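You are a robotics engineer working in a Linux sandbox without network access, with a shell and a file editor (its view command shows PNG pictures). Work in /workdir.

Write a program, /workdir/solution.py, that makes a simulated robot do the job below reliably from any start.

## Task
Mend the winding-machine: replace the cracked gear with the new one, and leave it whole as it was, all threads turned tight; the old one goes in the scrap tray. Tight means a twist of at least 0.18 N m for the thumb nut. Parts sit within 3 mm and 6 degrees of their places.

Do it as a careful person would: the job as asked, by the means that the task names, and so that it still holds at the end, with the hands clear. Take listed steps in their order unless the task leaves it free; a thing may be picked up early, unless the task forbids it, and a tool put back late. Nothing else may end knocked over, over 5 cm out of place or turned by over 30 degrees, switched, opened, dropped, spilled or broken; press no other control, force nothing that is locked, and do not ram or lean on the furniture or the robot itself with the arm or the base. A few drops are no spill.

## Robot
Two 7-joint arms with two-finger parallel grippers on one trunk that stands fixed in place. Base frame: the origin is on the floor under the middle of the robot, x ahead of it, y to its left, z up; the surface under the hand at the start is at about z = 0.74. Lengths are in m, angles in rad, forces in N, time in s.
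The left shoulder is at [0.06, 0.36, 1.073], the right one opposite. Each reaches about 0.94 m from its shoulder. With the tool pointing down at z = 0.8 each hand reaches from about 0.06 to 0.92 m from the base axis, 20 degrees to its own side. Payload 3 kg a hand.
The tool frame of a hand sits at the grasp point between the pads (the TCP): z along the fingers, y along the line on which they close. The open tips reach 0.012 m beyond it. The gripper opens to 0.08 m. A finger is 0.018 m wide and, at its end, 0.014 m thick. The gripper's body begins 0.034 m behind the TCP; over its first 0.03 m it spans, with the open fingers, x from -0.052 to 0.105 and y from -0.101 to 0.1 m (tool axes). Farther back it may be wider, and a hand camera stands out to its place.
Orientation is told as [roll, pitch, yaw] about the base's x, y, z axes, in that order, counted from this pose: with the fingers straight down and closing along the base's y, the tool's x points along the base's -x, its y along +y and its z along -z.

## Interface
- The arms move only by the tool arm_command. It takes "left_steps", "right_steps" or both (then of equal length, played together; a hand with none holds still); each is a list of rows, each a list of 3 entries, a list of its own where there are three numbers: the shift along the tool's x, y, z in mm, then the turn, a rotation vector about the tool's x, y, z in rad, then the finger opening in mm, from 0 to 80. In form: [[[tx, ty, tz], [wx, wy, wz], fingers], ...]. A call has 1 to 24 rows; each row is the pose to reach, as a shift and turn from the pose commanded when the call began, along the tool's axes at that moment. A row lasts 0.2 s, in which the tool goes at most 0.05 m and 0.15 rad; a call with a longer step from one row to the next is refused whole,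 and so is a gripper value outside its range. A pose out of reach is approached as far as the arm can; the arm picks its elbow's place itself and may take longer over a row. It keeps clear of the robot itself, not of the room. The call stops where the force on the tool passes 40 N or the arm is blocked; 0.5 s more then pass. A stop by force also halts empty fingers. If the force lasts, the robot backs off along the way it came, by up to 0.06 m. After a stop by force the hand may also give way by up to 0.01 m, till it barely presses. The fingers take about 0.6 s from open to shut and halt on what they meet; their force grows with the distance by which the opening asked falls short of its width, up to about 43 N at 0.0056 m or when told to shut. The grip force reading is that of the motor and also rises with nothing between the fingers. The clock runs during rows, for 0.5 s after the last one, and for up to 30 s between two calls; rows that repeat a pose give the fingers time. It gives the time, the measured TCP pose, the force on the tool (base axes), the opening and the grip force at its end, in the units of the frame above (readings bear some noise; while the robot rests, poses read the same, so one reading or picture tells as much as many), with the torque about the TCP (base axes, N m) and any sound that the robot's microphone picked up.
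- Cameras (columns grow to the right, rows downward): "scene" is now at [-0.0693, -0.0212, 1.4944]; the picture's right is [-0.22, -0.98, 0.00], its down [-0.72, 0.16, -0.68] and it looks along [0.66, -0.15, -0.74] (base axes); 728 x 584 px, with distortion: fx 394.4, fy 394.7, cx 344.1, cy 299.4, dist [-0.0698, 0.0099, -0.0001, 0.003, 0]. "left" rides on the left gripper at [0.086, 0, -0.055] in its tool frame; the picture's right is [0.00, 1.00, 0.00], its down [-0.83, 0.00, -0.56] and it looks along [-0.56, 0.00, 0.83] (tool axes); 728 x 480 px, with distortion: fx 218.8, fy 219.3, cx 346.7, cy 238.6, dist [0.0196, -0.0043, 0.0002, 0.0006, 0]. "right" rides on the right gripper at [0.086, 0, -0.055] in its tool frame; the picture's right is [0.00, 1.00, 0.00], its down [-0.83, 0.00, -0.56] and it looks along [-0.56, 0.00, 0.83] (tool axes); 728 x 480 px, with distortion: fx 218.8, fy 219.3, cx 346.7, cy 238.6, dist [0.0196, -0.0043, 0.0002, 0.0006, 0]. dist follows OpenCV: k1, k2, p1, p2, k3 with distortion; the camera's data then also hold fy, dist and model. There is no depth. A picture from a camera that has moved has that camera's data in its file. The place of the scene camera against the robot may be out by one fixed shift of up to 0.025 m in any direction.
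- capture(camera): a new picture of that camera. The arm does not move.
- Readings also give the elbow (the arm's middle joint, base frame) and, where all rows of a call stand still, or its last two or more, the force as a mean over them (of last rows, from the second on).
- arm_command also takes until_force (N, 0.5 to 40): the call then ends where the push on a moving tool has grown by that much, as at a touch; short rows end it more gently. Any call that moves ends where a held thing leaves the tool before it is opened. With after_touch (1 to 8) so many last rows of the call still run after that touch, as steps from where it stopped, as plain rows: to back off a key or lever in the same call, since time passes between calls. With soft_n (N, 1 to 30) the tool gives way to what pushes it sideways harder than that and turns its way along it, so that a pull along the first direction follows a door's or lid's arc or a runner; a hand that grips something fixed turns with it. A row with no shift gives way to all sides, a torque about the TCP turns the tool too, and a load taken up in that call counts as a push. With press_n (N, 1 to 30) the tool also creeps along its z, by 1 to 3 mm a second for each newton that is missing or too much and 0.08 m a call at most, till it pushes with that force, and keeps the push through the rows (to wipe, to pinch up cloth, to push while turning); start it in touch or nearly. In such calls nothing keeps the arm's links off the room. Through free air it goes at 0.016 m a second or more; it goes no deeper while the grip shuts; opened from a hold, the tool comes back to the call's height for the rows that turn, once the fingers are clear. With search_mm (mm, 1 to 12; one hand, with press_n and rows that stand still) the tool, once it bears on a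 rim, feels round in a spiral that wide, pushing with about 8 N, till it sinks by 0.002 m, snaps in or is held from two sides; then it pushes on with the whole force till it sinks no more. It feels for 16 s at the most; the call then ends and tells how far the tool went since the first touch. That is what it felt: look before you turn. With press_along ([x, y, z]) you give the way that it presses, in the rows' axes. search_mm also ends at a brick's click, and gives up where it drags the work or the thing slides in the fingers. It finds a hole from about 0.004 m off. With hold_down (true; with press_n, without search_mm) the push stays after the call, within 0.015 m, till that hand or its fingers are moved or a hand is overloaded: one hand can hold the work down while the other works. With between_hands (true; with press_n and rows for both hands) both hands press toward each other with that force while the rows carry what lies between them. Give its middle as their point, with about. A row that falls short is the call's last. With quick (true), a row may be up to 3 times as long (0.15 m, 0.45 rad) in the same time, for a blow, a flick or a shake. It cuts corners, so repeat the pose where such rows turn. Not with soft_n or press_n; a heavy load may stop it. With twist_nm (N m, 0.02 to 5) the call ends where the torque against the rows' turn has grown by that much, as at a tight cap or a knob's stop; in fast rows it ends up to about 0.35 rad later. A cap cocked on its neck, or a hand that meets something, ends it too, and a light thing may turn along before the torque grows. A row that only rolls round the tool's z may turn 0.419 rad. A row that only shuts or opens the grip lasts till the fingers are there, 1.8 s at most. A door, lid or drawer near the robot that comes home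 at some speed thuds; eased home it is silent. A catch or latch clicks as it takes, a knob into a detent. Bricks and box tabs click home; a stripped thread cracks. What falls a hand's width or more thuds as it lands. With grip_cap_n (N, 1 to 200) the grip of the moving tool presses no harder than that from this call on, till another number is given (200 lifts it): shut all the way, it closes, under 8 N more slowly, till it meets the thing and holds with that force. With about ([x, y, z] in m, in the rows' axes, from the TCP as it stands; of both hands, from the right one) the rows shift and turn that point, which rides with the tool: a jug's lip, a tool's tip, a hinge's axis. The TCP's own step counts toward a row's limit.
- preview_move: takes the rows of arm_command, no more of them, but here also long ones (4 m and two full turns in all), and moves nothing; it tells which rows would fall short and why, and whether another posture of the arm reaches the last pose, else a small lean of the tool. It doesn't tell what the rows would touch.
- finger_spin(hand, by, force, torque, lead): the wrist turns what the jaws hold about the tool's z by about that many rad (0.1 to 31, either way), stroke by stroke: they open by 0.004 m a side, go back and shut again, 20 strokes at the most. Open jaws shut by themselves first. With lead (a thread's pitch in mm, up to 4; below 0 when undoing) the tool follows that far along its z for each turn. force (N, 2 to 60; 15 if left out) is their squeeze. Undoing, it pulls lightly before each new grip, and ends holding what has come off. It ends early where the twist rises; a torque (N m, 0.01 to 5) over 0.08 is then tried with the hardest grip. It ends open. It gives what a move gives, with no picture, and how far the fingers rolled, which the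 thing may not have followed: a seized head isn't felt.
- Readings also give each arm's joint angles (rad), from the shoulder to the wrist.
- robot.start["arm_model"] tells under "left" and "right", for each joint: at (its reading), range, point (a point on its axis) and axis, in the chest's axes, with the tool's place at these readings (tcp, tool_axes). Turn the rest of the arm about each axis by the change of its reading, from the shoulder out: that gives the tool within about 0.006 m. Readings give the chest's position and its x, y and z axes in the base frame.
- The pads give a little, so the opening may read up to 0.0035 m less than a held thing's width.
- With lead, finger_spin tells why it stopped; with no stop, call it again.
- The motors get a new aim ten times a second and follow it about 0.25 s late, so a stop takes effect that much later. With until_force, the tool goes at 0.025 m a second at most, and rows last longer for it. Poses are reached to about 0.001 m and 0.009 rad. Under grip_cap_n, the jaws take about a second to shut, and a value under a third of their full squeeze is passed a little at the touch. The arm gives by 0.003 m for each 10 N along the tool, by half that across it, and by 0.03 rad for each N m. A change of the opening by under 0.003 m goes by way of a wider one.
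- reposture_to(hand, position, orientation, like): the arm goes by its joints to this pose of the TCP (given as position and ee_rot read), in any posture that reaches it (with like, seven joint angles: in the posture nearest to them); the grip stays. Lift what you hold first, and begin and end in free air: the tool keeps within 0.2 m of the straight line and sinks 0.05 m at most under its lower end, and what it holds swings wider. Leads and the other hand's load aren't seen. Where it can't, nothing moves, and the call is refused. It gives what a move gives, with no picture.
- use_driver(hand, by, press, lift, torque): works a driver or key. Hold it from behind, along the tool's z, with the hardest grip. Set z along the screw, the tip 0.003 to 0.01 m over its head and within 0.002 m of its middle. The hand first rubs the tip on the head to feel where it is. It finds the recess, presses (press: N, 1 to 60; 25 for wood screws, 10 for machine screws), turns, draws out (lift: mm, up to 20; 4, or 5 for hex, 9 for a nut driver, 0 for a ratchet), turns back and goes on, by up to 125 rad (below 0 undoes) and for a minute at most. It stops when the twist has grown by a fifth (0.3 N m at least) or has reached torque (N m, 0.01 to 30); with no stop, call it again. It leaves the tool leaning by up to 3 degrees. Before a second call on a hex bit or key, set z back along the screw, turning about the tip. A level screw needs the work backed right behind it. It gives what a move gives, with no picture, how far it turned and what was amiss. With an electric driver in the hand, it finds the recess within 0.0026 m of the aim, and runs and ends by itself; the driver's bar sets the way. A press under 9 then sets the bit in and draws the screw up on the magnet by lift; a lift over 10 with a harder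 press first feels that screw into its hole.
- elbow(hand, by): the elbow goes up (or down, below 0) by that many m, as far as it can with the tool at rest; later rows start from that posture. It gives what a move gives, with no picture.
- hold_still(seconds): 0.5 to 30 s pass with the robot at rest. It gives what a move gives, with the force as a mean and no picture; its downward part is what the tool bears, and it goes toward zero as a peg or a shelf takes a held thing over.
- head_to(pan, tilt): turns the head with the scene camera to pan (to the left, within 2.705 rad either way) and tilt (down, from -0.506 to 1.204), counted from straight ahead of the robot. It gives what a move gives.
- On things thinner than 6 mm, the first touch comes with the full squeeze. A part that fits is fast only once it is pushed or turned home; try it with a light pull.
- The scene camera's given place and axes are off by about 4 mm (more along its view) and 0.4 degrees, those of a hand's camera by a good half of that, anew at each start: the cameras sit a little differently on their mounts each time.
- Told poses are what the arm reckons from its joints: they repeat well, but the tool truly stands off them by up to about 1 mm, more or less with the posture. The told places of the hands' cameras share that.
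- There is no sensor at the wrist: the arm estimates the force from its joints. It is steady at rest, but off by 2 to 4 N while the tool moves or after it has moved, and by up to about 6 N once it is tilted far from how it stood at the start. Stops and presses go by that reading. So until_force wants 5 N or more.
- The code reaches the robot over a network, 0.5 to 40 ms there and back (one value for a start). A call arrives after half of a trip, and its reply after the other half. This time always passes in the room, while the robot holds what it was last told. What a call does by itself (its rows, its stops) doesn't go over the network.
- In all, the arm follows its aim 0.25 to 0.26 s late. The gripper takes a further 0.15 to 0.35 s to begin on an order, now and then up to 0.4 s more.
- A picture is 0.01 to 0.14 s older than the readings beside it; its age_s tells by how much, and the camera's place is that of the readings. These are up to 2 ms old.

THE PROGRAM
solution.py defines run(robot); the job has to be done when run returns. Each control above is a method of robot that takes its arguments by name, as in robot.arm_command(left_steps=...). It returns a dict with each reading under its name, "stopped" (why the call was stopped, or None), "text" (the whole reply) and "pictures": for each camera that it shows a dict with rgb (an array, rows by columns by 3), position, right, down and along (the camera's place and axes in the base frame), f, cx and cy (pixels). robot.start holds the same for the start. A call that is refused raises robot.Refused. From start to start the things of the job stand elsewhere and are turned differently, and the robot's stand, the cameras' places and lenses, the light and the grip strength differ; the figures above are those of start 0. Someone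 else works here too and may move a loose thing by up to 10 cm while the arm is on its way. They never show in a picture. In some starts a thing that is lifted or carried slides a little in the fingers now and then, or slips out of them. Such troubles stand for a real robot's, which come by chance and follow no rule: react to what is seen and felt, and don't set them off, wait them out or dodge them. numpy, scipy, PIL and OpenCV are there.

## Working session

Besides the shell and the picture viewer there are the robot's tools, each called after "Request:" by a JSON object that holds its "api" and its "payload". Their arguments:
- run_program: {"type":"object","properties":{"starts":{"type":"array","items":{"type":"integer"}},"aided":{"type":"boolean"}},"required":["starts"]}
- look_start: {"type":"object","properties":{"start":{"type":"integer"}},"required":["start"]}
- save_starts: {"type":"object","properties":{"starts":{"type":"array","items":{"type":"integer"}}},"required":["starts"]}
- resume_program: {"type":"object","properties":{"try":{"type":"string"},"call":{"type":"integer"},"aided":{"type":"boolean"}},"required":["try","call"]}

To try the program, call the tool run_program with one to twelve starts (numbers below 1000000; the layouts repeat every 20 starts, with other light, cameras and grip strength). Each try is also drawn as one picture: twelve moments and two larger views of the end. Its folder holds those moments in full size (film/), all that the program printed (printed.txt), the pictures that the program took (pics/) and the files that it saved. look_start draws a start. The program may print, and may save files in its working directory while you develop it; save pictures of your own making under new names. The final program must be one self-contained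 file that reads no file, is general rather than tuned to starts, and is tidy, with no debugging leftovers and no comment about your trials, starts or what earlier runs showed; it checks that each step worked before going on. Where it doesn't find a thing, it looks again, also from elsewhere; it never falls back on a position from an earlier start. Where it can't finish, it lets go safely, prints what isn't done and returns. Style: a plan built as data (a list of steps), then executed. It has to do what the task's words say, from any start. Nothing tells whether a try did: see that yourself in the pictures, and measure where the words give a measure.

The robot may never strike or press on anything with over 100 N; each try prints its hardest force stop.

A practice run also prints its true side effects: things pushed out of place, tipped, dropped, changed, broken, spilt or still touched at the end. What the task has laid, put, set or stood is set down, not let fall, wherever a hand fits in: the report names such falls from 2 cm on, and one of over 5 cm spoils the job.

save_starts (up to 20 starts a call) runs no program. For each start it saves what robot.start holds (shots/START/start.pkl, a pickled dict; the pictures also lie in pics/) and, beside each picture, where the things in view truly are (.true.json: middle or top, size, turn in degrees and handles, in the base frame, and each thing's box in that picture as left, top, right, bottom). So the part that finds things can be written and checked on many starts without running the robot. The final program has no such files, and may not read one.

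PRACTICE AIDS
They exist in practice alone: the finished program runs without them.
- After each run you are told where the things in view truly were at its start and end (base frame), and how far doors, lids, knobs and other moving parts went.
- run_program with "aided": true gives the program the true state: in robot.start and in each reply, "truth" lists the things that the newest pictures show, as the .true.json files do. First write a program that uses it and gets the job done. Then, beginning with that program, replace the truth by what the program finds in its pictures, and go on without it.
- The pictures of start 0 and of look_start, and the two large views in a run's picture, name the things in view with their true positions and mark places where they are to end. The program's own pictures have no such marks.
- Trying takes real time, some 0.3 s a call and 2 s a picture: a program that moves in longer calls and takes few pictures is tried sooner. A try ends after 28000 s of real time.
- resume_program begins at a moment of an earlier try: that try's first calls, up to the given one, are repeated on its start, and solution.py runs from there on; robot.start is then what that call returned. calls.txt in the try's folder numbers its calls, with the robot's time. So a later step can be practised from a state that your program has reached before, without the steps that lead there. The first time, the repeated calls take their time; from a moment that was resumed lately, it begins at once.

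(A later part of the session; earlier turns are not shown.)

```bash
cd /workdir; cat src/a_head.py src/b_parts.py src/c_vision.py
```

```text
"""Mend the cone winder: strip it down to the cracked gear, swap that gear, build it up again.

PLAN, at the end of this file, lists the steps. Each step looks at what it is about to handle,
does its work, and checks the outcome; a step that went wrong is tried again from what is seen.

Frames are 4x4 matrices in the robot's base frame, all with z up in their usual attitude.
A part's frame lies on its axis at its foot. The winder's lies under the middle of its plate,
y along the bridge. A hand's lies at the TCP, y along the closing line, x away from its camera.
"""
import copy
from dataclasses import dataclass
from functools import cached_property, lru_cache
from itertools import product

import cv2
import numpy as np
from scipy.ndimage import uniform_filter
from scipy.spatial import ConvexHull, cKDTree
from scipy.spatial.transform import Rotation

MM = 0.001
DEG = np.pi / 180
TURN = 2 * np.pi


class Setback(Exception):
    """Something did not go as expected; the step may be tried again."""


class Cornered(Setback):
    """A fallen part lies where the fingers cannot get at it for now."""


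def astray(thing, words):
    """A setback after which it is not known where, or how, the thing lies."""
    thing.astray = True
    return Setback(f"the {thing.name} {words}")


# ---------------------------------------------------------------- geometry

inverse = np.linalg.inv
norm = np.linalg.norm


def pose(x=0.0, y=0.0, z=0.0, yaw=0.0, pitch=0.0, roll=0.0):
    result = np.eye(4)
    result[:3, :3] = Rotation.from_euler("xyz", [roll, pitch, yaw]).as_matrix()
    result[:3, 3] = x, y, z
    return result


def placed(frame, points):
    return np.asarray(points, float) @ frame[:3, :3].T + frame[:3, 3]


def nudged(frame, shift=(0, 0, 0), turn=(0, 0, 0)):
    """The frame shifted along the base's axes and turned about them at its own origin."""
    result = frame.copy()
    result[:3, :3] = Rotation.from_rotvec(turn).as_matrix() @ frame[:3, :3]
    result[:3, 3] += shift
    return result


def raised(frame, height):
    return nudged(frame, (0, 0, height))


def turned(frame, yaw):
    return nudged(frame, turn=(0, 0, yaw))


def all_round(frame, step):
    """The frame turned about its own z by each multiple of the step."""
    return [frame @ pose(yaw=k * step) for k in range(round(TURN / step))]


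def turned_up(direction):
    """The frame, turned as little as can be, in which this direction points up."""
    axis = np.cross(direction, (0, 0, 1))
    return nudged(np.eye(4), turn=axis / (norm(axis) + 1e-12) * np.arctan2(norm(axis), direction[2]))


def levelled(frame):
    return pose(*frame[:3, 3], yaw_of(frame))


def gap(start, end):
    """Shift and turn, in the base's axes, that take one frame to the other."""
    turn = Rotation.from_matrix(end[:3, :3] @ start[:3, :3].T).as_rotvec()
    return end[:3, 3] - start[:3, 3], turn


def apart(a, b):
    """Level distance between two frames."""
    return norm(a[:2, 3] - b[:2, 3])


def above(a, b):
    return a[2, 3] - b[2, 3]


def yaw_of(frame):
    return np.arctan2(-frame[0, 1], frame[1, 1])


def tilt_of(frame):
    return np.arccos(np.clip(frame[2, 2], -1, 1))


def wrapped(angle, period=TURN):
    return (angle + period / 2) % period - period / 2


# ---------------------------------------------------------------- the things of the job
# A shape is a list of convex pieces, each given by its corners. Sizes here are written in mm.

def lathe(*profile, sides=24, x=0.0, y=0.0, phase=0.0):
    """A turned piece from (radius, height) pairs."""
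    angles = phase + np.arange(sides) * TURN / sides
    return np.array([(x + r * np.cos(a), y + r * np.sin(a), z) for r, z in profile for a in angles]) * MM


def block(x, y, z, rounding=0.0):
    low, high = np.array([x, y, z], float).T
    arc = np.linspace(0, TURN / 4, 4 if rounding else 1)
    ball = np.array([(np.cos(a) * np.cos(b), np.sin(a) * np.cos(b), np.sin(b)) for a in arc for b in arc])
    corner = (high - low) / 2 + (ball - 1) * rounding
    sides = [(i, j, k) for i in (-1, 1) for j in (-1, 1) for k in (-1, 1)]
    return np.concatenate([(low + high) / 2 + corner * side for side in sides]) * MM


def toothed(count, root, flank, heights):
    """A wheel; flank holds the (radius, half width) pairs of one tooth."""
    tooth = np.array([(r, side * half, z) for r, half in flank for side in (-1, 1) for z in heights]) * MM
    disc = lathe(*[(root, z) for z in heights], sides=2 * count)
    return [disc] + [placed(pose(yaw=k * TURN / count), tooth) for k in range(count)]


def filled(shape, spacing=3 * MM):
    """Points all through a shape."""
    points = list(shape)
    for piece in shape:
        axes = [np.linspace(a, b, 2 + int((b - a) / spacing)) for a, b in zip(piece.min(0), piece.max(0))]
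        spots = np.stack(np.meshgrid(*axes), -1).reshape(-1, 3)
        faces = ConvexHull(piece).equations
        points.append(spots[(spots @ faces[:, :3].T + faces[:, 3]).max(1) < 0.5 * MM])
    return np.concatenate(points)


def hull_corners(points):
    return points[ConvexHull(points).vertices]


def across(width, x=0.0, y=0.0, z=0.0, step=10 * DEG, roll=0.0):
    """Ways to pinch a thing at a point: its width there, and frames with y along the closing line."""
    return [(width * MM, frame) for frame in all_round(pose(x * MM, y * MM, z * MM, roll=roll), step)]


def through(bottom, top, x=0.0, y=0.0):
    """Ways to pinch it by its lower and upper faces."""
    return across(top - bottom, x, y, (bottom + top) / 2, 180 * DEG, 90 * DEG)


MAT, PURPLE, GREEN, RED, ORANGE, LIGHT, DARK = range(7)
NOT_MAT = (PURPLE, GREEN, RED, ORANGE, LIGHT, DARK)
BRIGHTER, DARKER, UNLIKE = "brighter", "darker", "unlike"
ANY = 15 * DEG  # between the directions that are tried where any would do
HEX_PROBES = (0, 5, -5, 10, -10, 15, -15, 20, -20, 25, -25, 30)


@dataclass
class Mark:
    """An outline that can be matched in a picture."""
    shape: list
    look: object       # its colours, or how it differs from what is around it
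    behind: list = ()  # a shape of the same thing that may cover it
    side: int = 0      # 1 if it shows only from over the thing's top, -1 only from under its foot


@dataclass(eq=False)
class Kind:
    """What a thing looks like, and how it is held and seated."""
    solid: list
    colours: tuple
    marks: list
    fallen: list = ()       # marks that serve however it lies
    pinches: list = ()      # where it can be picked up however it lies
    sure: float = 0.6       # share of its outlines that must fit for it to count as seen
    period: float = 0.0     # turn after which its outline looks the same; 0 if it is round
    grip: float = 0.0       # height of the TCP over its foot
    width: float = 0.0      # between the pads
    opening: float = 0.0    # of the fingers as they come and go
    grip_turn: float = ANY  # between two directions from which it can be held
    seat_turn: float = ANY  # between two directions in which it fits its seat
    entry: float = 0.0      # height over its seat at which it is free of the winder
    push: float = 7.0       # N that seat it or draw it off
    proud: float = 5 * MM   # height over its seat beyond which that push has not brought it in
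    probes: tuple = (0, 0)  # turns, in degrees, at which it is offered to its seat
    taper: float = 0.0      # length along its axis in which its width shrinks by one
    squeeze: float = 200.0  # N that the grip may press with
    lean: float = 0.0       # pitch in which it comes to rest

    @cached_property
    def points(self):
        return filled(self.solid)

    @cached_property
    def height(self):
        return self.points[:, 2].max()

    @cached_property
    def middle(self):
        return self.points.mean(0)

    @cached_property
    def corners(self):
        return hull_corners(np.concatenate(self.solid))

    @cached_property
    def size(self):
        return np.ptp(self.points, axis=0).max()

    def resting(self, x=0.0, y=0.0, z=0.0, yaw=0.0):
        """Its frame as it stands on a level surface."""
        sunk = placed(pose(pitch=self.lean), self.points)[:, 2].min()
        return pose(x, y, z - min(sunk, 0), yaw, self.lean)


AXLE_Y, PINION_Y, STUD_Y = 30.0, -42.6, 100.0
THREAD_PITCH, THREAD_LENGTH = 1 * MM, 6 * MM
PLATE_TOP, PLATE_LENGTH = 16 * MM, 250 * MM
# Turns of the pinion for one of the gear, and how pinion and crank stand when the gear's yaw is 0.
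RATIO, PINION_PHASE, CRANK_PHASE = -3, 15 * DEG, -30 * DEG

PLATE = [block((-65.2, 65.2), (-125.3, 125.3), (2.3, 16.2), rounding=4.8)]
PINS = [lathe((3, 16), (3, 62), y=AXLE_Y)] + [lathe((7, 16), (7, 32), (3, 52), y=y) for y in (-STUD_Y, STUD_Y)]
WINDER = Kind(PLATE + PINS, (PURPLE,), [Mark(PLATE, (PURPLE,))], sure=0.7, period=180 * DEG)

TRAY_BODY = [np.concatenate([lathe((10, 1), (12, 19), x=x, y=y) for x in (-68.3, 68.3) for y in (-63, 63)])]
TRAY_WALLS = ([block(x, (-75, 75), (0, 20)) for x in ((-80, -75), (75, 80))]
              + [block((-80, 80), y, (0, 20)) for y in ((-75, -70), (70, 75))])
TRAY = Kind(TRAY_WALLS + [block((-78, 78), (-73, 73), (2, 4))], (LIGHT, DARK),
            [Mark(TRAY_BODY, (LIGHT, DARK)), Mark(TRAY_BODY, UNLIKE)], sure=0.62, period=180 * DEG)
TRAY_FLOOR = 4 * MM

HEX_TOP = lathe((8.1, 35), sides=6)
HUB = [lathe((9.6, 0), (9.6, 24)), lathe((8.1, 24), (8.1, 35), sides=6)]
HUB_BORE = Mark([lathe((3.3, 35))], DARKER)
PINION_TEETH = toothed(12, 14.5, [(13.5, 2.0), (17.5, 1.9), (20.6, 0.7)], (0.5, 8.4))
PINION = Kind([lathe((20.6, 0), (20.6, 9))] + HUB, (LIGHT,), [Mark(PINION_TEETH + HUB, (LIGHT, DARK))],
              sure=0.45, period=30 * DEG)


def gear_kind(colour, sure):
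    flank = [(49, 2.7), (53.5, 1.95), (56.3, 0.65)]
    marks = [Mark(toothed(36, 50.15, flank, (1, 9.1)), (colour, DARK)),
             Mark(toothed(36, 50.15, flank, (9.1,)), BRIGHTER, side=1)]
    return Kind([lathe((56.3, 0), (56.3, 9))] + HUB, (colour,), marks, fallen=marks, pinches=across(15, z=33),
                sure=sure, period=10 * DEG, grip=38 * MM, width=14 * MM, opening=36 * MM, grip_turn=60 * DEG,
                seat_turn=60 * DEG, entry=44 * MM, probes=(0, 2.5, -2.5, 5))


NEW_GEAR, CRACKED_GEAR = gear_kind(LIGHT, sure=0.45), gear_kind(ORANGE, sure=0.4)


def bridge_face(z, side):
    face = [block((-116.1, 116.1), (-18.1, 18.1), (z, z))]
    holes = [lathe((r, z), x=x) for r, x in ((10.1, AXLE_Y), (10.1, PINION_Y), (3.6, STUD_Y), (3.6, -STUD_Y))]
    ends = Mark(face, (LIGHT,), [block((-106, 106), (-20, 20), (z, z))], side)
    return [Mark(face, (LIGHT,), side=side), ends, Mark(holes, UNLIKE, side=side)]


BRIDGE_BODY = [block((-116, 116), (-18, 18), (0, 8))]
BRIDGE_FLIP = pose(z=8 * MM, roll=180 * DEG)
BRIDGE_PINCHES = [across(36, x, 0, 4, 180 * DEG) + through(0, 8, x, -14) + through(0, 8, x, 14)
                  for x in (0, -18, -70, 70)]
BRIDGE = Kind(BRIDGE_BODY, (LIGHT,), bridge_face(7.9, 1),
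              fallen=[Mark(BRIDGE_BODY, (LIGHT, DARK)), bridge_face(7.9, 1)[2], bridge_face(0.1, -1)[2]],
              pinches=sum(BRIDGE_PINCHES, []), period=TURN, grip=13.5 * MM, width=36 * MM, opening=50 * MM,
              grip_turn=180 * DEG, seat_turn=TURN, entry=30 * MM)

NUT_KNOB, NUT_COLLAR = [lathe((12.9, 5.4), (13.2, 14.5), (11.9, 16))], [lathe((5.6, 0), (5.6, 5.4))]
NUT_MARKS = [Mark(NUT_KNOB, DARKER), Mark([lathe((5.55, 16.2))], BRIGHTER, side=1),
             Mark([lathe((3.1, 16.1))], DARKER, side=1)]
NUT = Kind(NUT_KNOB + NUT_COLLAR, (DARK, LIGHT, ORANGE), NUT_MARKS,
           fallen=NUT_MARKS + [Mark(NUT_COLLAR, (ORANGE,), NUT_KNOB), Mark(NUT_COLLAR, (ORANGE,), side=-1),
                               Mark([lathe((3.1, 0))], DARKER, side=-1)],
           pinches=across(25.2, z=8.5) + across(25.2, z=12.5) + through(0, 16), grip=15 * MM, width=25.2 * MM, opening=36 * MM,
           entry=12 * MM, proud=9 * MM, squeeze=38.0)

CRANK_ARM = block((-42.3, 0), (-7.3, 7.3), (2.9, 12), rounding=1.5)
CRANK_HANDLE = [lathe((6.8, 12.4), (8, 15.4), (8, 36.6), (7.2, 38.6), (4.8, 40.3), x=-34.6)]
CRANK_BODY = [lathe((14.2, 0), (14.2, 11)), CRANK_ARM]
CRANK = Kind(CRANK_BODY + CRANK_HANDLE, (DARK, LIGHT, ORANGE),
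             [Mark(CRANK_HANDLE, UNLIKE), Mark([lathe((14.2, 9.8)), CRANK_ARM], DARKER, CRANK_HANDLE),
              Mark([lathe((8.3, 11.1), sides=6, phase=90 * DEG)], UNLIKE, CRANK_HANDLE)],
             fallen=[Mark(CRANK_HANDLE, UNLIKE), Mark(CRANK_HANDLE, (ORANGE,)), Mark(CRANK_BODY, DARKER, CRANK_HANDLE)],
             pinches=across(28, z=5.5, step=180 * DEG) + across(16, x=-34.6, z=24) + across(16, x=-34.6, z=34) + through(0, 11, y=7)
             + through(0, 11, y=-7), period=TURN, grip=13.5 * MM, width=28 * MM, opening=44 * MM,
             grip_turn=180 * DEG, seat_turn=TURN, entry=20 * MM, probes=HEX_PROBES, lean=-4 * DEG)

CAP_BODY = [lathe((8.9, 0.1), (8.85, 11.6), (8.5, 12.3))]
CAP_MARKS = [Mark(CAP_BODY, (RED,)), Mark([lathe((3, 0))], DARKER, side=-1)]
CAP = Kind(CAP_BODY, (RED,), CAP_MARKS, fallen=CAP_MARKS, pinches=across(17.2, z=3) + across(17.2, z=6) + across(17.2, z=9) + through(0, 12.3),
           sure=0.55, grip=14.5 * MM, width=17.2 * MM, opening=36 * MM, entry=8 * MM, push=16.0, proud=4 * MM)

CONE_BODY = [lathe((21.9, 0), (21.9, 13.6)), lathe((17.8, 10), (13.6, 76), (13, 79.5), (11.7, 81.2))]
CONE_MARKS = [Mark(CONE_BODY, (GREEN,))]
CONE = Kind(CONE_BODY, (GREEN,), CONE_MARKS, fallen=CONE_MARKS, pinches=across(28.4, z=71) + across(30, z=57) + across(33.4, z=32),
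            sure=0.55, grip=57 * MM, width=30 * MM, opening=50 * MM, seat_turn=60 * DEG, entry=11 * MM,
            probes=HEX_PROBES, taper=7.7)


# ---------------------------------------------------------------- seeing

# Typical log(red / green) and log(blue / green) of each hue; grey is split by brightness.
HUES = np.array([(MAT, -0.43, 0.01), (PURPLE, 0.24, 0.24), (GREEN, -0.27, -0.45), (RED, 0.62, 0.05),
                 (ORANGE, 0.28, -0.33), (LIGHT, 0.04, 0.02)], np.float32)
# How far a guess may be out, in shift and in turn.
STANDING = (5 * MM, 5 * MM, 0.15 * MM, 0.001, 0.001, 0.1)
UNTURNED = STANDING[:5] + (1e-6,)
ADRIFT = (5 * MM, 5 * MM, 5 * MM, 0.3, 0.3, 0.3)
VOXEL = 3 * MM


def sample(image, pixels, border=cv2.BORDER_CONSTANT):
    """The image's values at a table of pixel positions."""
    table = np.clip(pixels, -99, 9999).astype(np.float32)
    return cv2.remap(image, table, None, cv2.INTER_LINEAR, borderMode=border)


def camera_frame(picture):
    frame = pose(*picture["position"])
    axes = np.array([picture["right"], picture["down"], picture["along"]], float).T
    frame[:3, :3] = Rotation.from_matrix(axes).as_matrix()
    return frame


class View:
    """A picture, the frame of its camera, and a colour label for each pixel."""

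    def __init__(self, picture, camera):
        self.camera = camera
        self.focal = np.array([picture["f"], picture.get("fy", picture["f"])])
        self.middle = np.array([picture["cx"], picture["cy"]]) - 0.5
        self.dist = np.asarray(picture.get("dist", np.zeros(5)), float)
< truncated 13 characters >rgb = cv2.GaussianBlur(np.asarray(picture["rgb"], np.float32), (0, 0), 0.7)
        self.visible = np.ones(self.rgb.shape[:2], np.float32)
        self.labels = self.label_colours()
        self.masks = {}

    def label_colours(self):
        logs = np.log(self.rgb + 4)
        chroma = logs[..., [0, 2]] - logs[..., [1]]
        brightness = self.rgb.mean(2)
        mat = (chroma[..., 0] < -0.28) & (abs(chroma[..., 1]) < 0.2)
        level = brightness.mean()
        if mat.sum() > 2000:
            chroma -= (np.median(chroma[mat][::9], 0) - HUES[0, 1:]) * (0.5, 1)
            level = np.median(brightness[mat][::9])
        nearest = np.argmax(chroma @ HUES[:, 1:].T - (HUES[:, 1:] ** 2).sum(1) / 2, 2)
        labels = HUES[:, 0].astype(np.uint8)[nearest]
        labels[(labels == LIGHT) & (brightness < 0.72 * level)] = DARK
        return labels

    def mask(self, colours):
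        if colours not in self.masks:
            self.masks[colours] = np.isin(np.arange(DARK + 1), colours).astype(np.float32)[self.labels]
        return self.masks[colours]

    def within(self, frame):
        """The same picture for points that are given in another frame."""
        view = copy.copy(self)
        view.camera = inverse(frame) @ self.camera
        return view

    def pixels(self, points):
        """Where points appear; those behind the camera or far off its axis land far outside."""
        local = placed(inverse(self.camera), points)
        flat = local[..., :2] / np.maximum(local[..., 2:], 4 * MM)
        x, y = np.clip(flat[..., 0], -2.2, 2.2), np.clip(flat[..., 1], -2.2, 2.2)
        k1, k2, p1, p2, k3 = self.dist
        r2 = np.minimum(x * x + y * y, 4.8)
        radial = 1 + r2 * (k1 + r2 * (k2 + r2 * k3))
        skew = np.stack([2 * p1 * x * y + p2 * (r2 + 2 * x * x), p1 * (r2 + 2 * y * y) + 2 * p2 * x * y], -1)
        return (flat * radial[..., None] + skew) * self.focal + self.middle

    def without(self, shape, frame):
        """The same picture, leaving out of all matching the pixels that this shape covers."""
        view = copy.copy(self)
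        view.visible = self.visible.copy()
        for piece in shape:
            corners = np.clip(self.pixels(placed(frame, piece)), -20000, 20000)
            hull = cv2.convexHull(np.round(corners).astype(np.int32))
            cv2.fillConvexPoly(view.visible, hull, 0)
            cv2.polylines(view.visible, [hull], True, 0, 3)
        return view

    def shows(self, pixels):
        return sample(self.visible, pixels[None])[0] > 0.99

    def outline(self, shape, frame):
        """Points along the visible silhouette of a shape, and their outward normals in the picture."""
        corners = placed(frame, np.concatenate(shape))
        local = placed(inverse(self.camera), corners)
        depth = np.maximum(local[:, 2:], 4 * MM)
        flat = local[:, :2] / depth * self.focal
        rims, samples, first = [], [], 0
        for owner, piece in enumerate(shape):
            a = first + cv2.convexHull(flat[first:first + len(piece)].astype(np.float32), returnPoints=False)[:, 0]
            b = np.roll(a, -1)
            first += len(piece)
            length = norm(flat[b] - flat[a], axis=1) + 1e-9
            outward = (flat[b] - flat[a])[:, ::-1] * (1, -1) / length[:, None]
            rims.append((outward, (outward * flat[a]).sum(1)))
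            ends = np.cumsum(length)
            count = int(np.clip(ends[-1] / 2, 4, 500))
            along = (np.arange(count) + 0.5) * ends[-1] / count
            edge = np.searchsorted(ends, along)
            back = ((ends[edge] - along) / length[edge])[:, None]
            a, b = a[edge], b[edge]
            share = back / depth[a] / (back / depth[a] + (1 - back) / depth[b])
            samples.append((corners[a] * share + corners[b] * (1 - share), flat[a] * back + flat[b] * (1 - back),
                            outward[edge], np.full(count, owner)))
        points, pixels, normals, owners = map(np.concatenate, zip(*samples))
        at = self.pixels(points)
        free = self.shows(at - 2 * normals) & self.shows(at + 2 * normals)
        for owner, (outward, offset) in enumerate(rims):
            free &= (owners == owner) | (((pixels + normals) @ outward.T - offset).max(1) > 0)
        return points[free], normals[free]

    def edges(self, pixels, normals, look, reach):
        """How far along each normal a rim with this look lies, and whether there is one."""
        steps = np.arange(-reach - 2.5, reach + 2.6, 0.5)
        line = pixels[:, None] + steps[:, None] * normals[:, None]
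        colour = sample(self.rgb, line, cv2.BORDER_REPLICATE)
        contrast = colour[:, :-8] - colour[:, 8:]
        contrast /= norm(contrast, axis=2, keepdims=True) + 1e-6
        slope = ((colour[:, 2:-6] - colour[:, 6:-2]) * contrast).sum(2)
        before, peak, after, steps = slope[:, :-2], slope[:, 1:-1], slope[:, 2:], steps[5:-5]
        merit = np.minimum(peak, 40) * (peak >= np.maximum(before, after)) * (peak > 6)
        merit *= 1 - 0.5 * abs(steps) / reach
        if look in (BRIGHTER, DARKER):
            merit *= (contrast[:, 1:-1].sum(2) > 0) == (look == BRIGHTER)
        elif look != UNLIKE:
            inside = sample(self.mask(look), line)
            gate = inside[:, :-10] * (1 - inside[:, 10:])
            merit *= gate * (gate > 0.4)
        best = np.arange(len(line)), np.argmax(merit, 1)
        fine = (after - before)[best] / np.maximum(4 * (2 * peak - before - after)[best], 1e-3)
        return steps[best[1]] + np.clip(fine, -0.25, 0.25), merit[best] > 0

    def misfit(self, mark, frame, reach):
        """Outline points, how far a shift moves each across the outline, their misses, and which were found."""
        points, eye = np.zeros((0, 3)), placed(inverse(frame), self.camera[:3, 3])
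        if not mark.side or mark.side * eye[2] > 0.25 * norm(eye):
            points, normals = (self.without(mark.behind, frame) if mark.behind else self).outline(mark.shape, frame)
        if not len(points):
            return points, points, np.zeros(0), np.zeros(0, bool)
        at = self.pixels(points)
        moved = self.pixels(points[:, None] + np.eye(3) * 1e-5) - at[:, None]
        return (points, (moved * normals[:, None]).sum(2) / 1e-5) + self.edges(at, normals, mark.look, reach)


def coverage(views, colours, points):
    """For each row of points, the share of the visible ones that show one of the colours."""
    hits, seen = 0.0, 1e-3
    for view in views:
        pixels = view.pixels(points)
        hits = hits + sample(view.mask(colours) * view.visible, pixels).sum(1)
        seen = seen + sample(view.visible, pixels).sum(1)
    return hits / np.maximum(seen, points.shape[1] / 3)


def grid(frame, size, step):
    """A table of spots over a rectangle around the frame."""
    x, y = (np.arange(-side / 2, side / 2, step) for side in size)
    return placed(frame, np.stack(np.meshgrid(x, y, [0]), -1)[:, :, 0])


def largest_patch(views, colours, height):
    """Frame (y along its length) and size of the rectangle around the largest patch of these colours on a level."""
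    spots = grid(pose(0.58, 0, height), (0.8, 1.7), 5 * MM)
    pixels = [view.pixels(spots) for view in views]
    seen = sum(sample(view.visible, at) for view, at in zip(views, pixels))
    hits = sum(sample(view.visible * view.mask(colours), at) for view, at in zip(views, pixels))
    shown = cv2.morphologyEx((hits > 0.4 * seen + 0.1).astype(np.uint8), cv2.MORPH_OPEN, np.ones((3, 3)))
    patches = cv2.connectedComponents(cv2.dilate(shown, np.ones((15, 15))))[1][shown > 0]
    if not len(patches):
        return pose(z=height), [0, 0]
    inside = spots[shown > 0][patches == np.bincount(patches).argmax()]
    middle, size, angle = cv2.minAreaRect(inside[:, :2].astype(np.float32))
    return pose(*middle, height, wrapped(angle + 90 * (size[0] > size[1]), 180) * DEG), sorted(size)


def robust_step(slope, miss, found, doubt, strayed, reach):
    """The change of parameters that explains the misses, heedless of stray ones, within the doubt."""
    stiffness, step = 1 / np.square(doubt), np.zeros(len(doubt))
    for scale in (reach, reach / 2, reach / 3, reach / 4, reach / 4):
        weighted = slope.T * (found / (1 + ((miss - slope @ step) / scale) ** 2))
        step = np.linalg.solve(weighted @ slope + np.diag(stiffness), weighted @ miss - stiffness * strayed)
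    return step


@dataclass
class Match:
    frame: np.ndarray
    share: float   # of the visible outlines that lies on fitting edges
    weight: float  # of the evidence: each outline that fits adds to it, each other one takes away


def match(views, marks, guess, doubt=STANDING, reaches=(8, 5, 3, 2, 2)):
    """Move a thing's outlines from a guessed frame onto the edges in the pictures."""
    frame = guess
    for reach in reaches:
        rows = [[view.misfit(mark, frame, reach) for view in views] for mark in marks]
        points, slope, miss, found = map(np.concatenate, zip(*sum(rows, [])))
        slope = np.hstack([slope, np.cross(points - frame[:3, 3], slope)])
        step = robust_step(slope, miss, found, doubt, np.concatenate(gap(guess, frame)), reach)
        frame = nudged(frame, step[:3], step[3:])
    ends = np.cumsum([sum(len(row[0]) for row in mark) for mark in rows])
    hits = np.split(found & (abs(miss - slope @ step) < 1.1), ends[:-1])
    shares, sizes = np.array([(mark.mean(), len(mark)) for mark in hits if len(mark) >= 8] or [(0, 1)]).T
    return Match(frame, shares.mean(), (shares - 0.45) @ np.sqrt(sizes / sizes.max()))


def best(matches):
    return max(matches, key=lambda found: found.share)


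def match_turned(views, kind, guess):
    """Like match, for a thing that may be turned any way about its axis."""
    count = int(np.clip(kind.period / (15 * DEG), 3, 24)) if kind.period else 1
    turns = wrapped(np.arange(count) / count, 1) * kind.period
    rough = best(match(views, kind.marks, turned(guess, turn), reaches=(8, 4, 2)) for turn in turns)
    return match(views, kind.marks, rough.frame, reaches=(4, 2, 2))


def guesses(views, kind, spots, attitudes, count=4):
    """Frames, one of the attitudes on one of the spots, at which a patch of the thing's colours fits it."""
    compass = lathe((1, -0.1), (1, 0.1), sides=20) / MM
    scored = []
    for attitude in attitudes:
        points = placed(attitude, kind.points)
        middle = points.mean(0)
        rim = points[np.argmax(points @ compass.T, 0)]
        rim = np.concatenate([rim, (rim + np.roll(rim, 1, 0)) / 2])
        outward = np.tile(compass * (1, 1, 0), (2, 1))
        inner = middle + 0.92 * (np.random.default_rng(0).permutation(points)[:120] - middle)
        outer = np.concatenate([rim + 4 * MM * outward, rim + 9 * MM * outward])
        near = spots[coverage(views, kind.colours, spots[:, None] + inner[:8]) > 0.45][:, None]
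        if len(near):
            score = coverage(views, kind.colours, near + inner) - coverage(views, kind.colours, near + outer)
            scored += [(score[k], nudged(attitude, near[k, 0]), middle + near[k, 0]) for k in np.argsort(-score)[:60]]
    kept = []
    for score, frame, middle in sorted(scored, key=lambda entry: -entry[0]):
        if score > 0.25 and len(kept) < count and all(norm(middle - other) > 15 * MM for _, other in kept):
            kept.append((frame, middle))
    return [frame for frame, _ in kept]


def tumbled_guesses(kind, evidence, corner, rng, count=1500):
    """Frames in any attitude at which the thing fills a lump in a block of evidence; the best first."""
    middle, reach = kind.middle, np.ptp(kind.points, axis=0) / 2 + 15 * MM
    shell = middle + rng.uniform(-1, 1, (4000, 3)) * reach
    shell = shell[abs(cKDTree(kind.points).query(shell)[0] - 7 * MM) < 2 * MM][:100]
    probes = np.concatenate([rng.permutation(kind.points)[:100], shell]) - middle

    def score(turns, places):
        cells = np.round((probes @ turns.transpose(0, 2, 1) + places[:, None] - corner) / VOXEL).astype(int)
        values = evidence.flat[np.ravel_multi_index(cells.T, evidence.shape, mode="clip")]
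        return values[:100].mean(0) - 0.7 * values[100:].mean(0)

    odds = uniform_filter(evidence, 3).ravel().astype(float) ** 6 + 1e-12
    places = corner + VOXEL * np.stack(np.unravel_index(rng.choice(odds.size, count, p=odds / odds.sum()),
                                                        evidence.shape), 1)
    turns = Rotation.from_quat(rng.normal(size=(count, 4))).as_matrix()
    scores = score(turns, places)
    for scale in np.geomspace(1, 0.05, 200):
        new_turns = turns @ Rotation.from_rotvec(rng.normal(0, 0.6 * scale, (count, 3))).as_matrix()
        new_places = places + rng.normal(0, 10 * MM * scale, (count, 3))
        new_scores = score(new_turns, new_places)
        better = new_scores > scores
        turns[better], places[better], scores[better] = new_turns[better], new_places[better], new_scores[better]
    kept = []
    for k in np.argsort(-scores):
        rivals = [j for j in kept if norm(places[j] - places[k]) < 20 * MM]
        if len(kept) < 40 and len(rivals) < 8:
            kept.append(k)
    return [nudged(pose(*places[k]), turn=Rotation.from_matrix(turns[k]).as_rotvec()) @ pose(*-middle) for k in kept]


def match_tumbled(views, kind, evidence, corner):
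    """Like match, for a thing that may lie anywhere in a block of evidence, in any attitude."""
    def strongest(frames, reaches):
        return max((match(views, kind.fallen, frame, ADRIFT, reaches) for frame in frames), key=lambda m: m.weight)

    middle, rng = pose(*kind.middle), np.random.default_rng(0)
    rolls = [np.zeros(3)] + [axis * angle * DEG for axis in np.eye(3) for angle in (-90, -25, 25, 90, 180)]
    found = strongest(tumbled_guesses(kind, evidence, corner, rng), (10, 6, 4, 2))
    for turns in (rolls + list(rng.normal(size=(20, 3))), rolls, rolls):
        found = strongest([found.frame @ nudged(middle, turn=turn) @ inverse(middle) for turn in turns],
                          (8, 5, 3, 2, 2))
    return found


def hexagon_yaw(view, frame, yaws):
    """Of these yaws, the one at which the edges of a wheel's hexagon show best."""
    bore = match([view], [HUB_BORE], frame, reaches=(4, 3, 2))
    place = (bore.frame if bore.share > 0.7 else frame)[:3, 3]
    along = np.linspace(0.15, 0.85, 9)[:, None]
    scores = []
    for yaw in yaws:
        top = placed(pose(*place, yaw), HEX_TOP)
        front = top[np.argsort(norm(top - view.camera[:3, 3], axis=1))[:3]]
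        starts = view.pixels(np.concatenate([top, front]))[:, None]
        runs = view.pixels(np.concatenate([np.roll(top, 1, 0), front - (0, 0, 10 * MM)]))[:, None] - starts
        normals = runs[..., ::-1] * (1, -1) / norm(runs, axis=2, keepdims=True)
        sides = [sample(view.rgb, starts + runs * along + side * normals) for side in (-0.8, 0.8)]
        scores.append(np.sqrt(norm((sides[0] - sides[1]).mean(1), axis=1) + 1).sum())
    return yaws[int(np.argmax(scores))]
```

```bash
cd /workdir; cat src/d_hand.py
```

```text
# ---------------------------------------------------------------- a hand

TABLE_HEIGHT = 0.74
REACH = 0.78  # level distance from the shoulder, with the fingers pointing down
WIDE_OPEN = 80 * MM
FULL_GRIP = 8 * MM  # by which the opening asked falls short of the width held
TO_TOOL_AXES = np.array([-1, 1, -1])


def finger_pair(opening, corners):
    """One piece on each finger, from corners (half width, outward from the pad's face, height) in mm."""
    return [np.array([(i * x, side * (opening / MM / 2 + y), z) for x, y, z in corners for i in (-1, 1)]) * MM
            for side in (-1, 1)]


OPEN_PADS = Mark(finger_pair(WIDE_OPEN, [(6.7, -0.3, -11.1), (6.7, 10.5, -11.15), (8.75, 0.1, -7),
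                                         (9.2, 0.1, 5.2), (9.5, 8.95, 5.25)]), (DARK,))


def hand_in_picture(opening):
    return (finger_pair(opening, [(9, 0, -11.5), (9, 14.5, -11.5), (10, 0, 6), (10, 16, 6)])
            + finger_pair(opening, [(10, 6, 5), (10, 17, 4), (15, 20, 36), (15, 48, 36), (12, 36, 18)])
            + [block((-17, 60), (-110, 110), (34, 70))])


@lru_cache
def hand_points(opening):
    """Points all through the fingers, the gripper's body, its camera, its plug and the wrist."""
    fingers = (finger_pair(opening, [(9, 0, -12), (9, 14, -12), (10, 0, 6), (10, 16, 6)])
               + finger_pair(opening, [(10, 4, 5), (10, 17, 4), (15, 18, 36), (15, 48, 36), (12, 40, 17)]))
    body = [block((-33, 33), (-101, 101), (34, 100)), block((33, 52), (-101, 101), (44, 100)),
            block((-105, -33), (-50, 50), (54, 100)), block((-60, -33), (-50, 50), (40, 54)),
            block((-45, 45), (-45, 45), (100, 260))]
    return np.concatenate([filled(fingers), filled(body, 10 * MM)])


@lru_cache
def hand_corners(opening):
    return hull_corners(hand_points(opening))


# Places of the TCP, in mm aside and back from a point that is pinched.
PAD_SPOTS = [(0, 3), (0, 7), (0, 10), (6, 5), (-6, 5), (5, 9), (-5, 9)]
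LEANS = np.array([pose(pitch=pitch * DEG, roll=roll * DEG)[2, :3]
                  for pitch in range(-60, 61, 3) for roll in range(-30, 31, 5)])


def way_down(kind, hold, opening):
    """What in the hand should point up to set its load down most nearly upright, and how awkward that is."""
    upright = (hold @ pose(pitch=-kind.lean))[:3, 2]
    ups = np.vstack([upright, LEANS])
    foot = (ups @ placed(hold, kind.corners).T).min(1)
    clear = ((ups @ hand_corners(opening).T).min(1) > foot - 1.5 * MM) & (ups[:, 2] > 0.45)
    part_tilt, hand_tilt = np.arccos(np.clip([ups @ upright, ups[:, 2]], -1, 1)) / DEG
    costs = part_tilt + 0.005 * hand_tilt ** 2 + 0.4 * (ups @ placed(hold, kind.middle) - foot) / MM + 1000 * ~clear
    return ups[costs.argmin()], costs.min()


def pinch_options(kind, frame):
    """Ways to pick up a part in this frame, as (frame of the hand, width, hold, opening); the handiest first."""
    options = []
    for (width, pinch), pitch in product(kind.pinches, np.arange(0, TURN, 6 * DEG)):
        pinch = pinch @ pose(pitch=pitch)
        # The jaws meet the part squarely, or more level than that, and then turn it as they shut.
        square = frame @ pinch
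        axis = np.cross((0, 0, 1), square[:3, 1])
        slant = np.clip(np.arctan2(square[2, 1], norm(axis)), -20 * DEG, 20 * DEG)
        level = nudged(square, turn=axis / (norm(axis) + 1e-9) * slant)
        if tilt_of(level) > 55 * DEG or abs(level[2, 1]) > 0.4:
            continue
        jaws = [(at, 0.005 * (tilt_of(at) / DEG) ** 2 - 8 * at[0, 2] + 0.5 * abs(turn) / DEG)
                for at, turn in ((square, 0), (level, slant))]
        lever = norm(pinch[:3, 3] - kind.middle) / MM
        for (aside, back), slack in product(PAD_SPOTS, (8, 14)):
            offset, opening = pose(aside * MM, 0, back * MM), round(width + slack * MM, 3)
            hold = inverse(pinch @ offset)
            cost = way_down(kind, hold, opening)[1] + 0.4 * lever + 0.12 * back ** 2 + abs(aside) - 2 * slack
            options += [(cost + more, at @ offset, width, hold, opening) for at, more in jaws]
    return [option[1:] for option in sorted(options, key=lambda option: option[0])]


def by_ease(stances, turn=0.0):
    """First those frames of the hand that turn the wrist little, and do not stretch it in line with the forearm."""
    return sorted(stances, key=lambda frame: abs(wrapped(yaw_of(frame) - turn - 6 * DEG)) - 4 * frame[0, 2])


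class Relief:
    """The height of what stands on each spot of the table, all things widened by a margin."""
    CELL, SIZE = 2 * MM, np.array([600, 1000])

    def __init__(self, points, margin):
        heights = np.full(self.SIZE, TABLE_HEIGHT, np.float32)
        np.maximum.at(heights, self.cells(points), points[:, 2])
        width = 2 * round(margin / self.CELL) + 1
        self.heights = cv2.dilate(heights, cv2.getStructuringElement(cv2.MORPH_ELLIPSE, (width, width)))

    def cells(self, points):
        cells = np.round(points[:, :2] / self.CELL).astype(int) + (0, self.SIZE[1] // 2)
        return tuple(np.clip(cells, 0, self.SIZE - 1).T)

    def gaps(self, points):
        """How high each point is over what stands under it."""
        return points[:, 2] - self.heights[self.cells(points)]


def calibrated(shots, mount, winder=None):
    """The camera's true frame on the hand, and the winder's, from (view, hand frame) with the fingers wide open."""
    error, plate = np.eye(4), np.eye(4) if winder is None else winder
    doubt = (4 * MM,) * 3 + (0.005,) * 3 + (20 * MM,) * 3 + (0.0005, 0.0005, 0.3)
    for reach in (16, 12, 8, 5, 3, 2, 2):
        rows = []
        for view, at in shots:
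            view.camera = at @ error @ mount
            sights = [(OPEN_PADS, at, 0)] + ([] if winder is None else [(WINDER.marks[0], plate, 1)])
            for mark, frame, is_plate in sights:
                points, slope, miss, found = view.misfit(mark, frame, reach)
                local = slope @ at[:3, :3]
                by_camera = -np.hstack([local, np.cross(placed(inverse(at), points), local)])
                by_plate = is_plate * np.hstack([slope, np.cross(points - plate[:3, 3], slope)])
                rows.append((np.hstack([by_camera, by_plate]), miss, found))
        strayed = np.concatenate(gap(np.eye(4), error) + gap(levelled(plate), plate))
        step = robust_step(*map(np.concatenate, zip(*rows)), doubt, strayed, reach)
        error, plate = nudged(error, step[:3], step[3:6]), nudged(plate, step[6:9], step[9:])
    for view, at in shots:
        view.camera = at @ error @ mount
    return error @ mount, levelled(plate)


class Hand:
    """Moves one arm, takes its pictures and keeps track of what it holds."""

    def __init__(self, robot, side):
        self.robot, self.side = robot, side
        model = robot.start["arm_model"][side]
        self.shoulder = pose(*model["point"][0])
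        self.rest = pose(0.40, 0.42 if side == "left" else -0.42, TABLE_HEIGHT + 0.31)
        self.wrist_sense = -np.sign(np.dot(model["axis"][-1], model["tool_axes"][2]))
        self.wrist_middle = np.mean(model["range"][-1])
        self.easy_joints = list(robot.start[f"{side}_joint angles"])
        self.opening = WIDE_OPEN  # of the fingers whenever they hold nothing
        self.load = None          # the part that they hold
        self.hold = None          # that part's frame in the hand
        self.grasp = None         # and its width between the pads
        self.middle_yaw = 0.0     # of the upright hand with the wrist in the middle of its range
        self.note(robot.start)
        self.told_mount = self.mount = inverse(self.at) @ camera_frame(robot.start["pictures"][side])

    def note(self, reply):
        roll, pitch, yaw = reply[f"{self.side}_ee_rot"]
        self.at = pose(*reply[f"{self.side}_position"], yaw, pitch, roll)
        self.width, self.squeeze = reply[f"{self.side}_gripper_width"], reply[f"{self.side}_grip_force"]
        self.joints = reply[f"{self.side}_joint angles"]
        if tilt_of(self.at) < 3 * DEG:
            self.middle_yaw = yaw + (self.wrist_middle - self.joints[-1]) * self.wrist_sense

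    def wound(self, frame):
        """How far the wrist is turned from the middle of its range with the hand in this frame."""
        return wrapped(yaw_of(frame) - self.middle_yaw)

    def reaches(self, frame):
        return apart(self.shoulder, frame) < REACH

    def within_reach(self, frame):
        back = gap(frame, self.shoulder)[0] * (1, 1, 0)
        return nudged(frame, back * max(0, 1 - REACH / norm(back)))

    def steps(self, rows):
        """The robot's form of rows of (shift, turn) in the hand's axes."""
        fingers = round(max(0, self.grasp - FULL_GRIP if self.load else self.opening) / MM, 1)
        return {f"{self.side}_steps": [[(TO_TOOL_AXES * shift / MM).tolist(), (TO_TOOL_AXES * turn).tolist(), fingers]
                                       for shift, turn in rows]}

    def rows(self, frames):
        return [gap(np.eye(4), inverse(self.at) @ frame) for frame in frames]

    def send(self, rows, **options):
        """Play rows, and watch over the load; returns why the arm stopped, if it did."""
        width, reply = self.width, self.robot.arm_command(**self.steps(rows), **options)
        self.note(reply)
        stopped, part = reply["stopped"] or "", self.load
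        if part and self.squeeze < 3:  # slack fingers: stay put until it shows whether they still hold it
            self.note(self.robot.hold_still(seconds=1))
        if part and (self.width < self.grasp - 6 * MM or "left the tool" in stopped):
            part.frame, self.load = self.at @ self.hold, None
            raise astray(part, "is not in the fingers")
        if part and width < self.grasp + 2.5 * MM:  # a tapered load narrows as it slides down
            self.hold = self.hold @ pose(z=(self.width - width) * part.kind.taper)
        return stopped

    def path(self, target, pace=40 * MM):
        """Frames, a row apart, from here to the target, turning the way that the wrist allows."""
        yaw = self.wound(target) - self.wound(self.at)
        shift, lean = gap(self.at, turned(target, -yaw))
        count = int(max(norm(shift) / pace, (abs(yaw) + norm(lean)) / 0.135)) + 1
        return [turned(nudged(self.at, shift * share, lean * share), yaw * share)
                for share in np.arange(1, count + 1) / count]

    def follow(self, frames, **options):
        for first in range(0, len(frames), 24):
            stopped = self.send(self.rows(frames[first:first + 24]), **options)
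            if stopped:
                return stopped
        return ""

    def can_go(self, target):
        frames = self.path(target)
        frames = frames[::-(len(frames) // 24 + 1)][::-1]
        return "would fall short" not in self.robot.preview_move(**self.steps(self.rows(frames)))["text"]

    def fly(self, frames):
        """Move through free air."""
        stopped = self.follow(frames)
        if stopped:
            raise Setback(stopped)

    def go(self, target):
        self.fly(self.path(target, 25 * MM if self.load else 40 * MM))

    def unwind(self):
        """If leaning the hand has left the forearm rolled over, take the arm back to its usual posture."""
        if tilt_of(self.at) > 3 * DEG or abs(self.joints[4] - self.easy_joints[4]) > 90 * DEG:
            self.go(raised(self.at, above(self.rest, self.at)))
            self.note(self.robot.reposture_to(hand=self.side, position=self.rest[:3, 3].tolist(),
                                              orientation=[0, 0, 0], like=self.easy_joints))

    def align(self, target):
        """Go to the target, and take out what is left of the error."""
        for _ in range(2):
            shift, turn = gap(self.at, target)
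            if norm(shift[:2]) < 0.45 * MM and abs(shift[2]) < 1 * MM and norm(turn) < 0.005:
                break
            self.go(target)
        if norm(gap(self.at, target)[0]) > 3 * MM:
            raise Setback(f"the {self.side} hand does not reach")

    def feel(self, target, force, pace=3 * MM):
        """Move gently; tells whether something stopped the hand with that force."""
        return bool(self.follow(self.path(target, pace), until_force=force))

    def feel_for_hole(self, force):
        self.follow([self.at] * 4, press_n=force, search_mm=4)

    def twist(self, yaw, lead=0.0, pace=0.41, **options):
        """Turn about the fingers' axis, rising by the lead for each turn; tells whether the torque stopped it."""
        angles = np.linspace(0, yaw, int(abs(yaw) / pace) + 2)[1:]
        stopped = self.send([(np.array([0, 0, lead * a / TURN]), np.array([0, 0, a])) for a in angles], **options)
        if stopped and "torque grew" not in stopped:
            raise Setback(stopped)
        return bool(stopped)

    def pinch(self, part, width, hold):
        self.load, self.grasp, self.hold = part, width, hold
        self.follow([self.at], grip_cap_n=part.kind.squeeze)
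        if abs(self.width - width) > 2.5 * MM:
            self.let_go()
            raise astray(part, "does not lie between the fingers as it should")

    def grip(self, part):
        """Pinch an upright part in the usual way, which draws it to the middle between the pads."""
        hold = inverse(self.at) @ part.frame
        hold[1, 3] = 0
        self.pinch(part, part.kind.width, hold)

    def let_go(self):
        if self.load:
            self.load.frame, self.load = self.at @ self.hold, None
        self.follow([self.at])

    def shot(self):
        """A picture as it comes, and the hand's frame for it."""
        picture = self.robot.capture(camera=self.side)["pictures"][self.side]
        self.at[:3, :3] = (camera_frame(picture) @ inverse(self.told_mount))[:3, :3]
        return View(picture, self.at @ self.mount), self.at.copy()

    def look(self):
        view, at = self.shot()
        return view.without(hand_in_picture(self.width), at)
```

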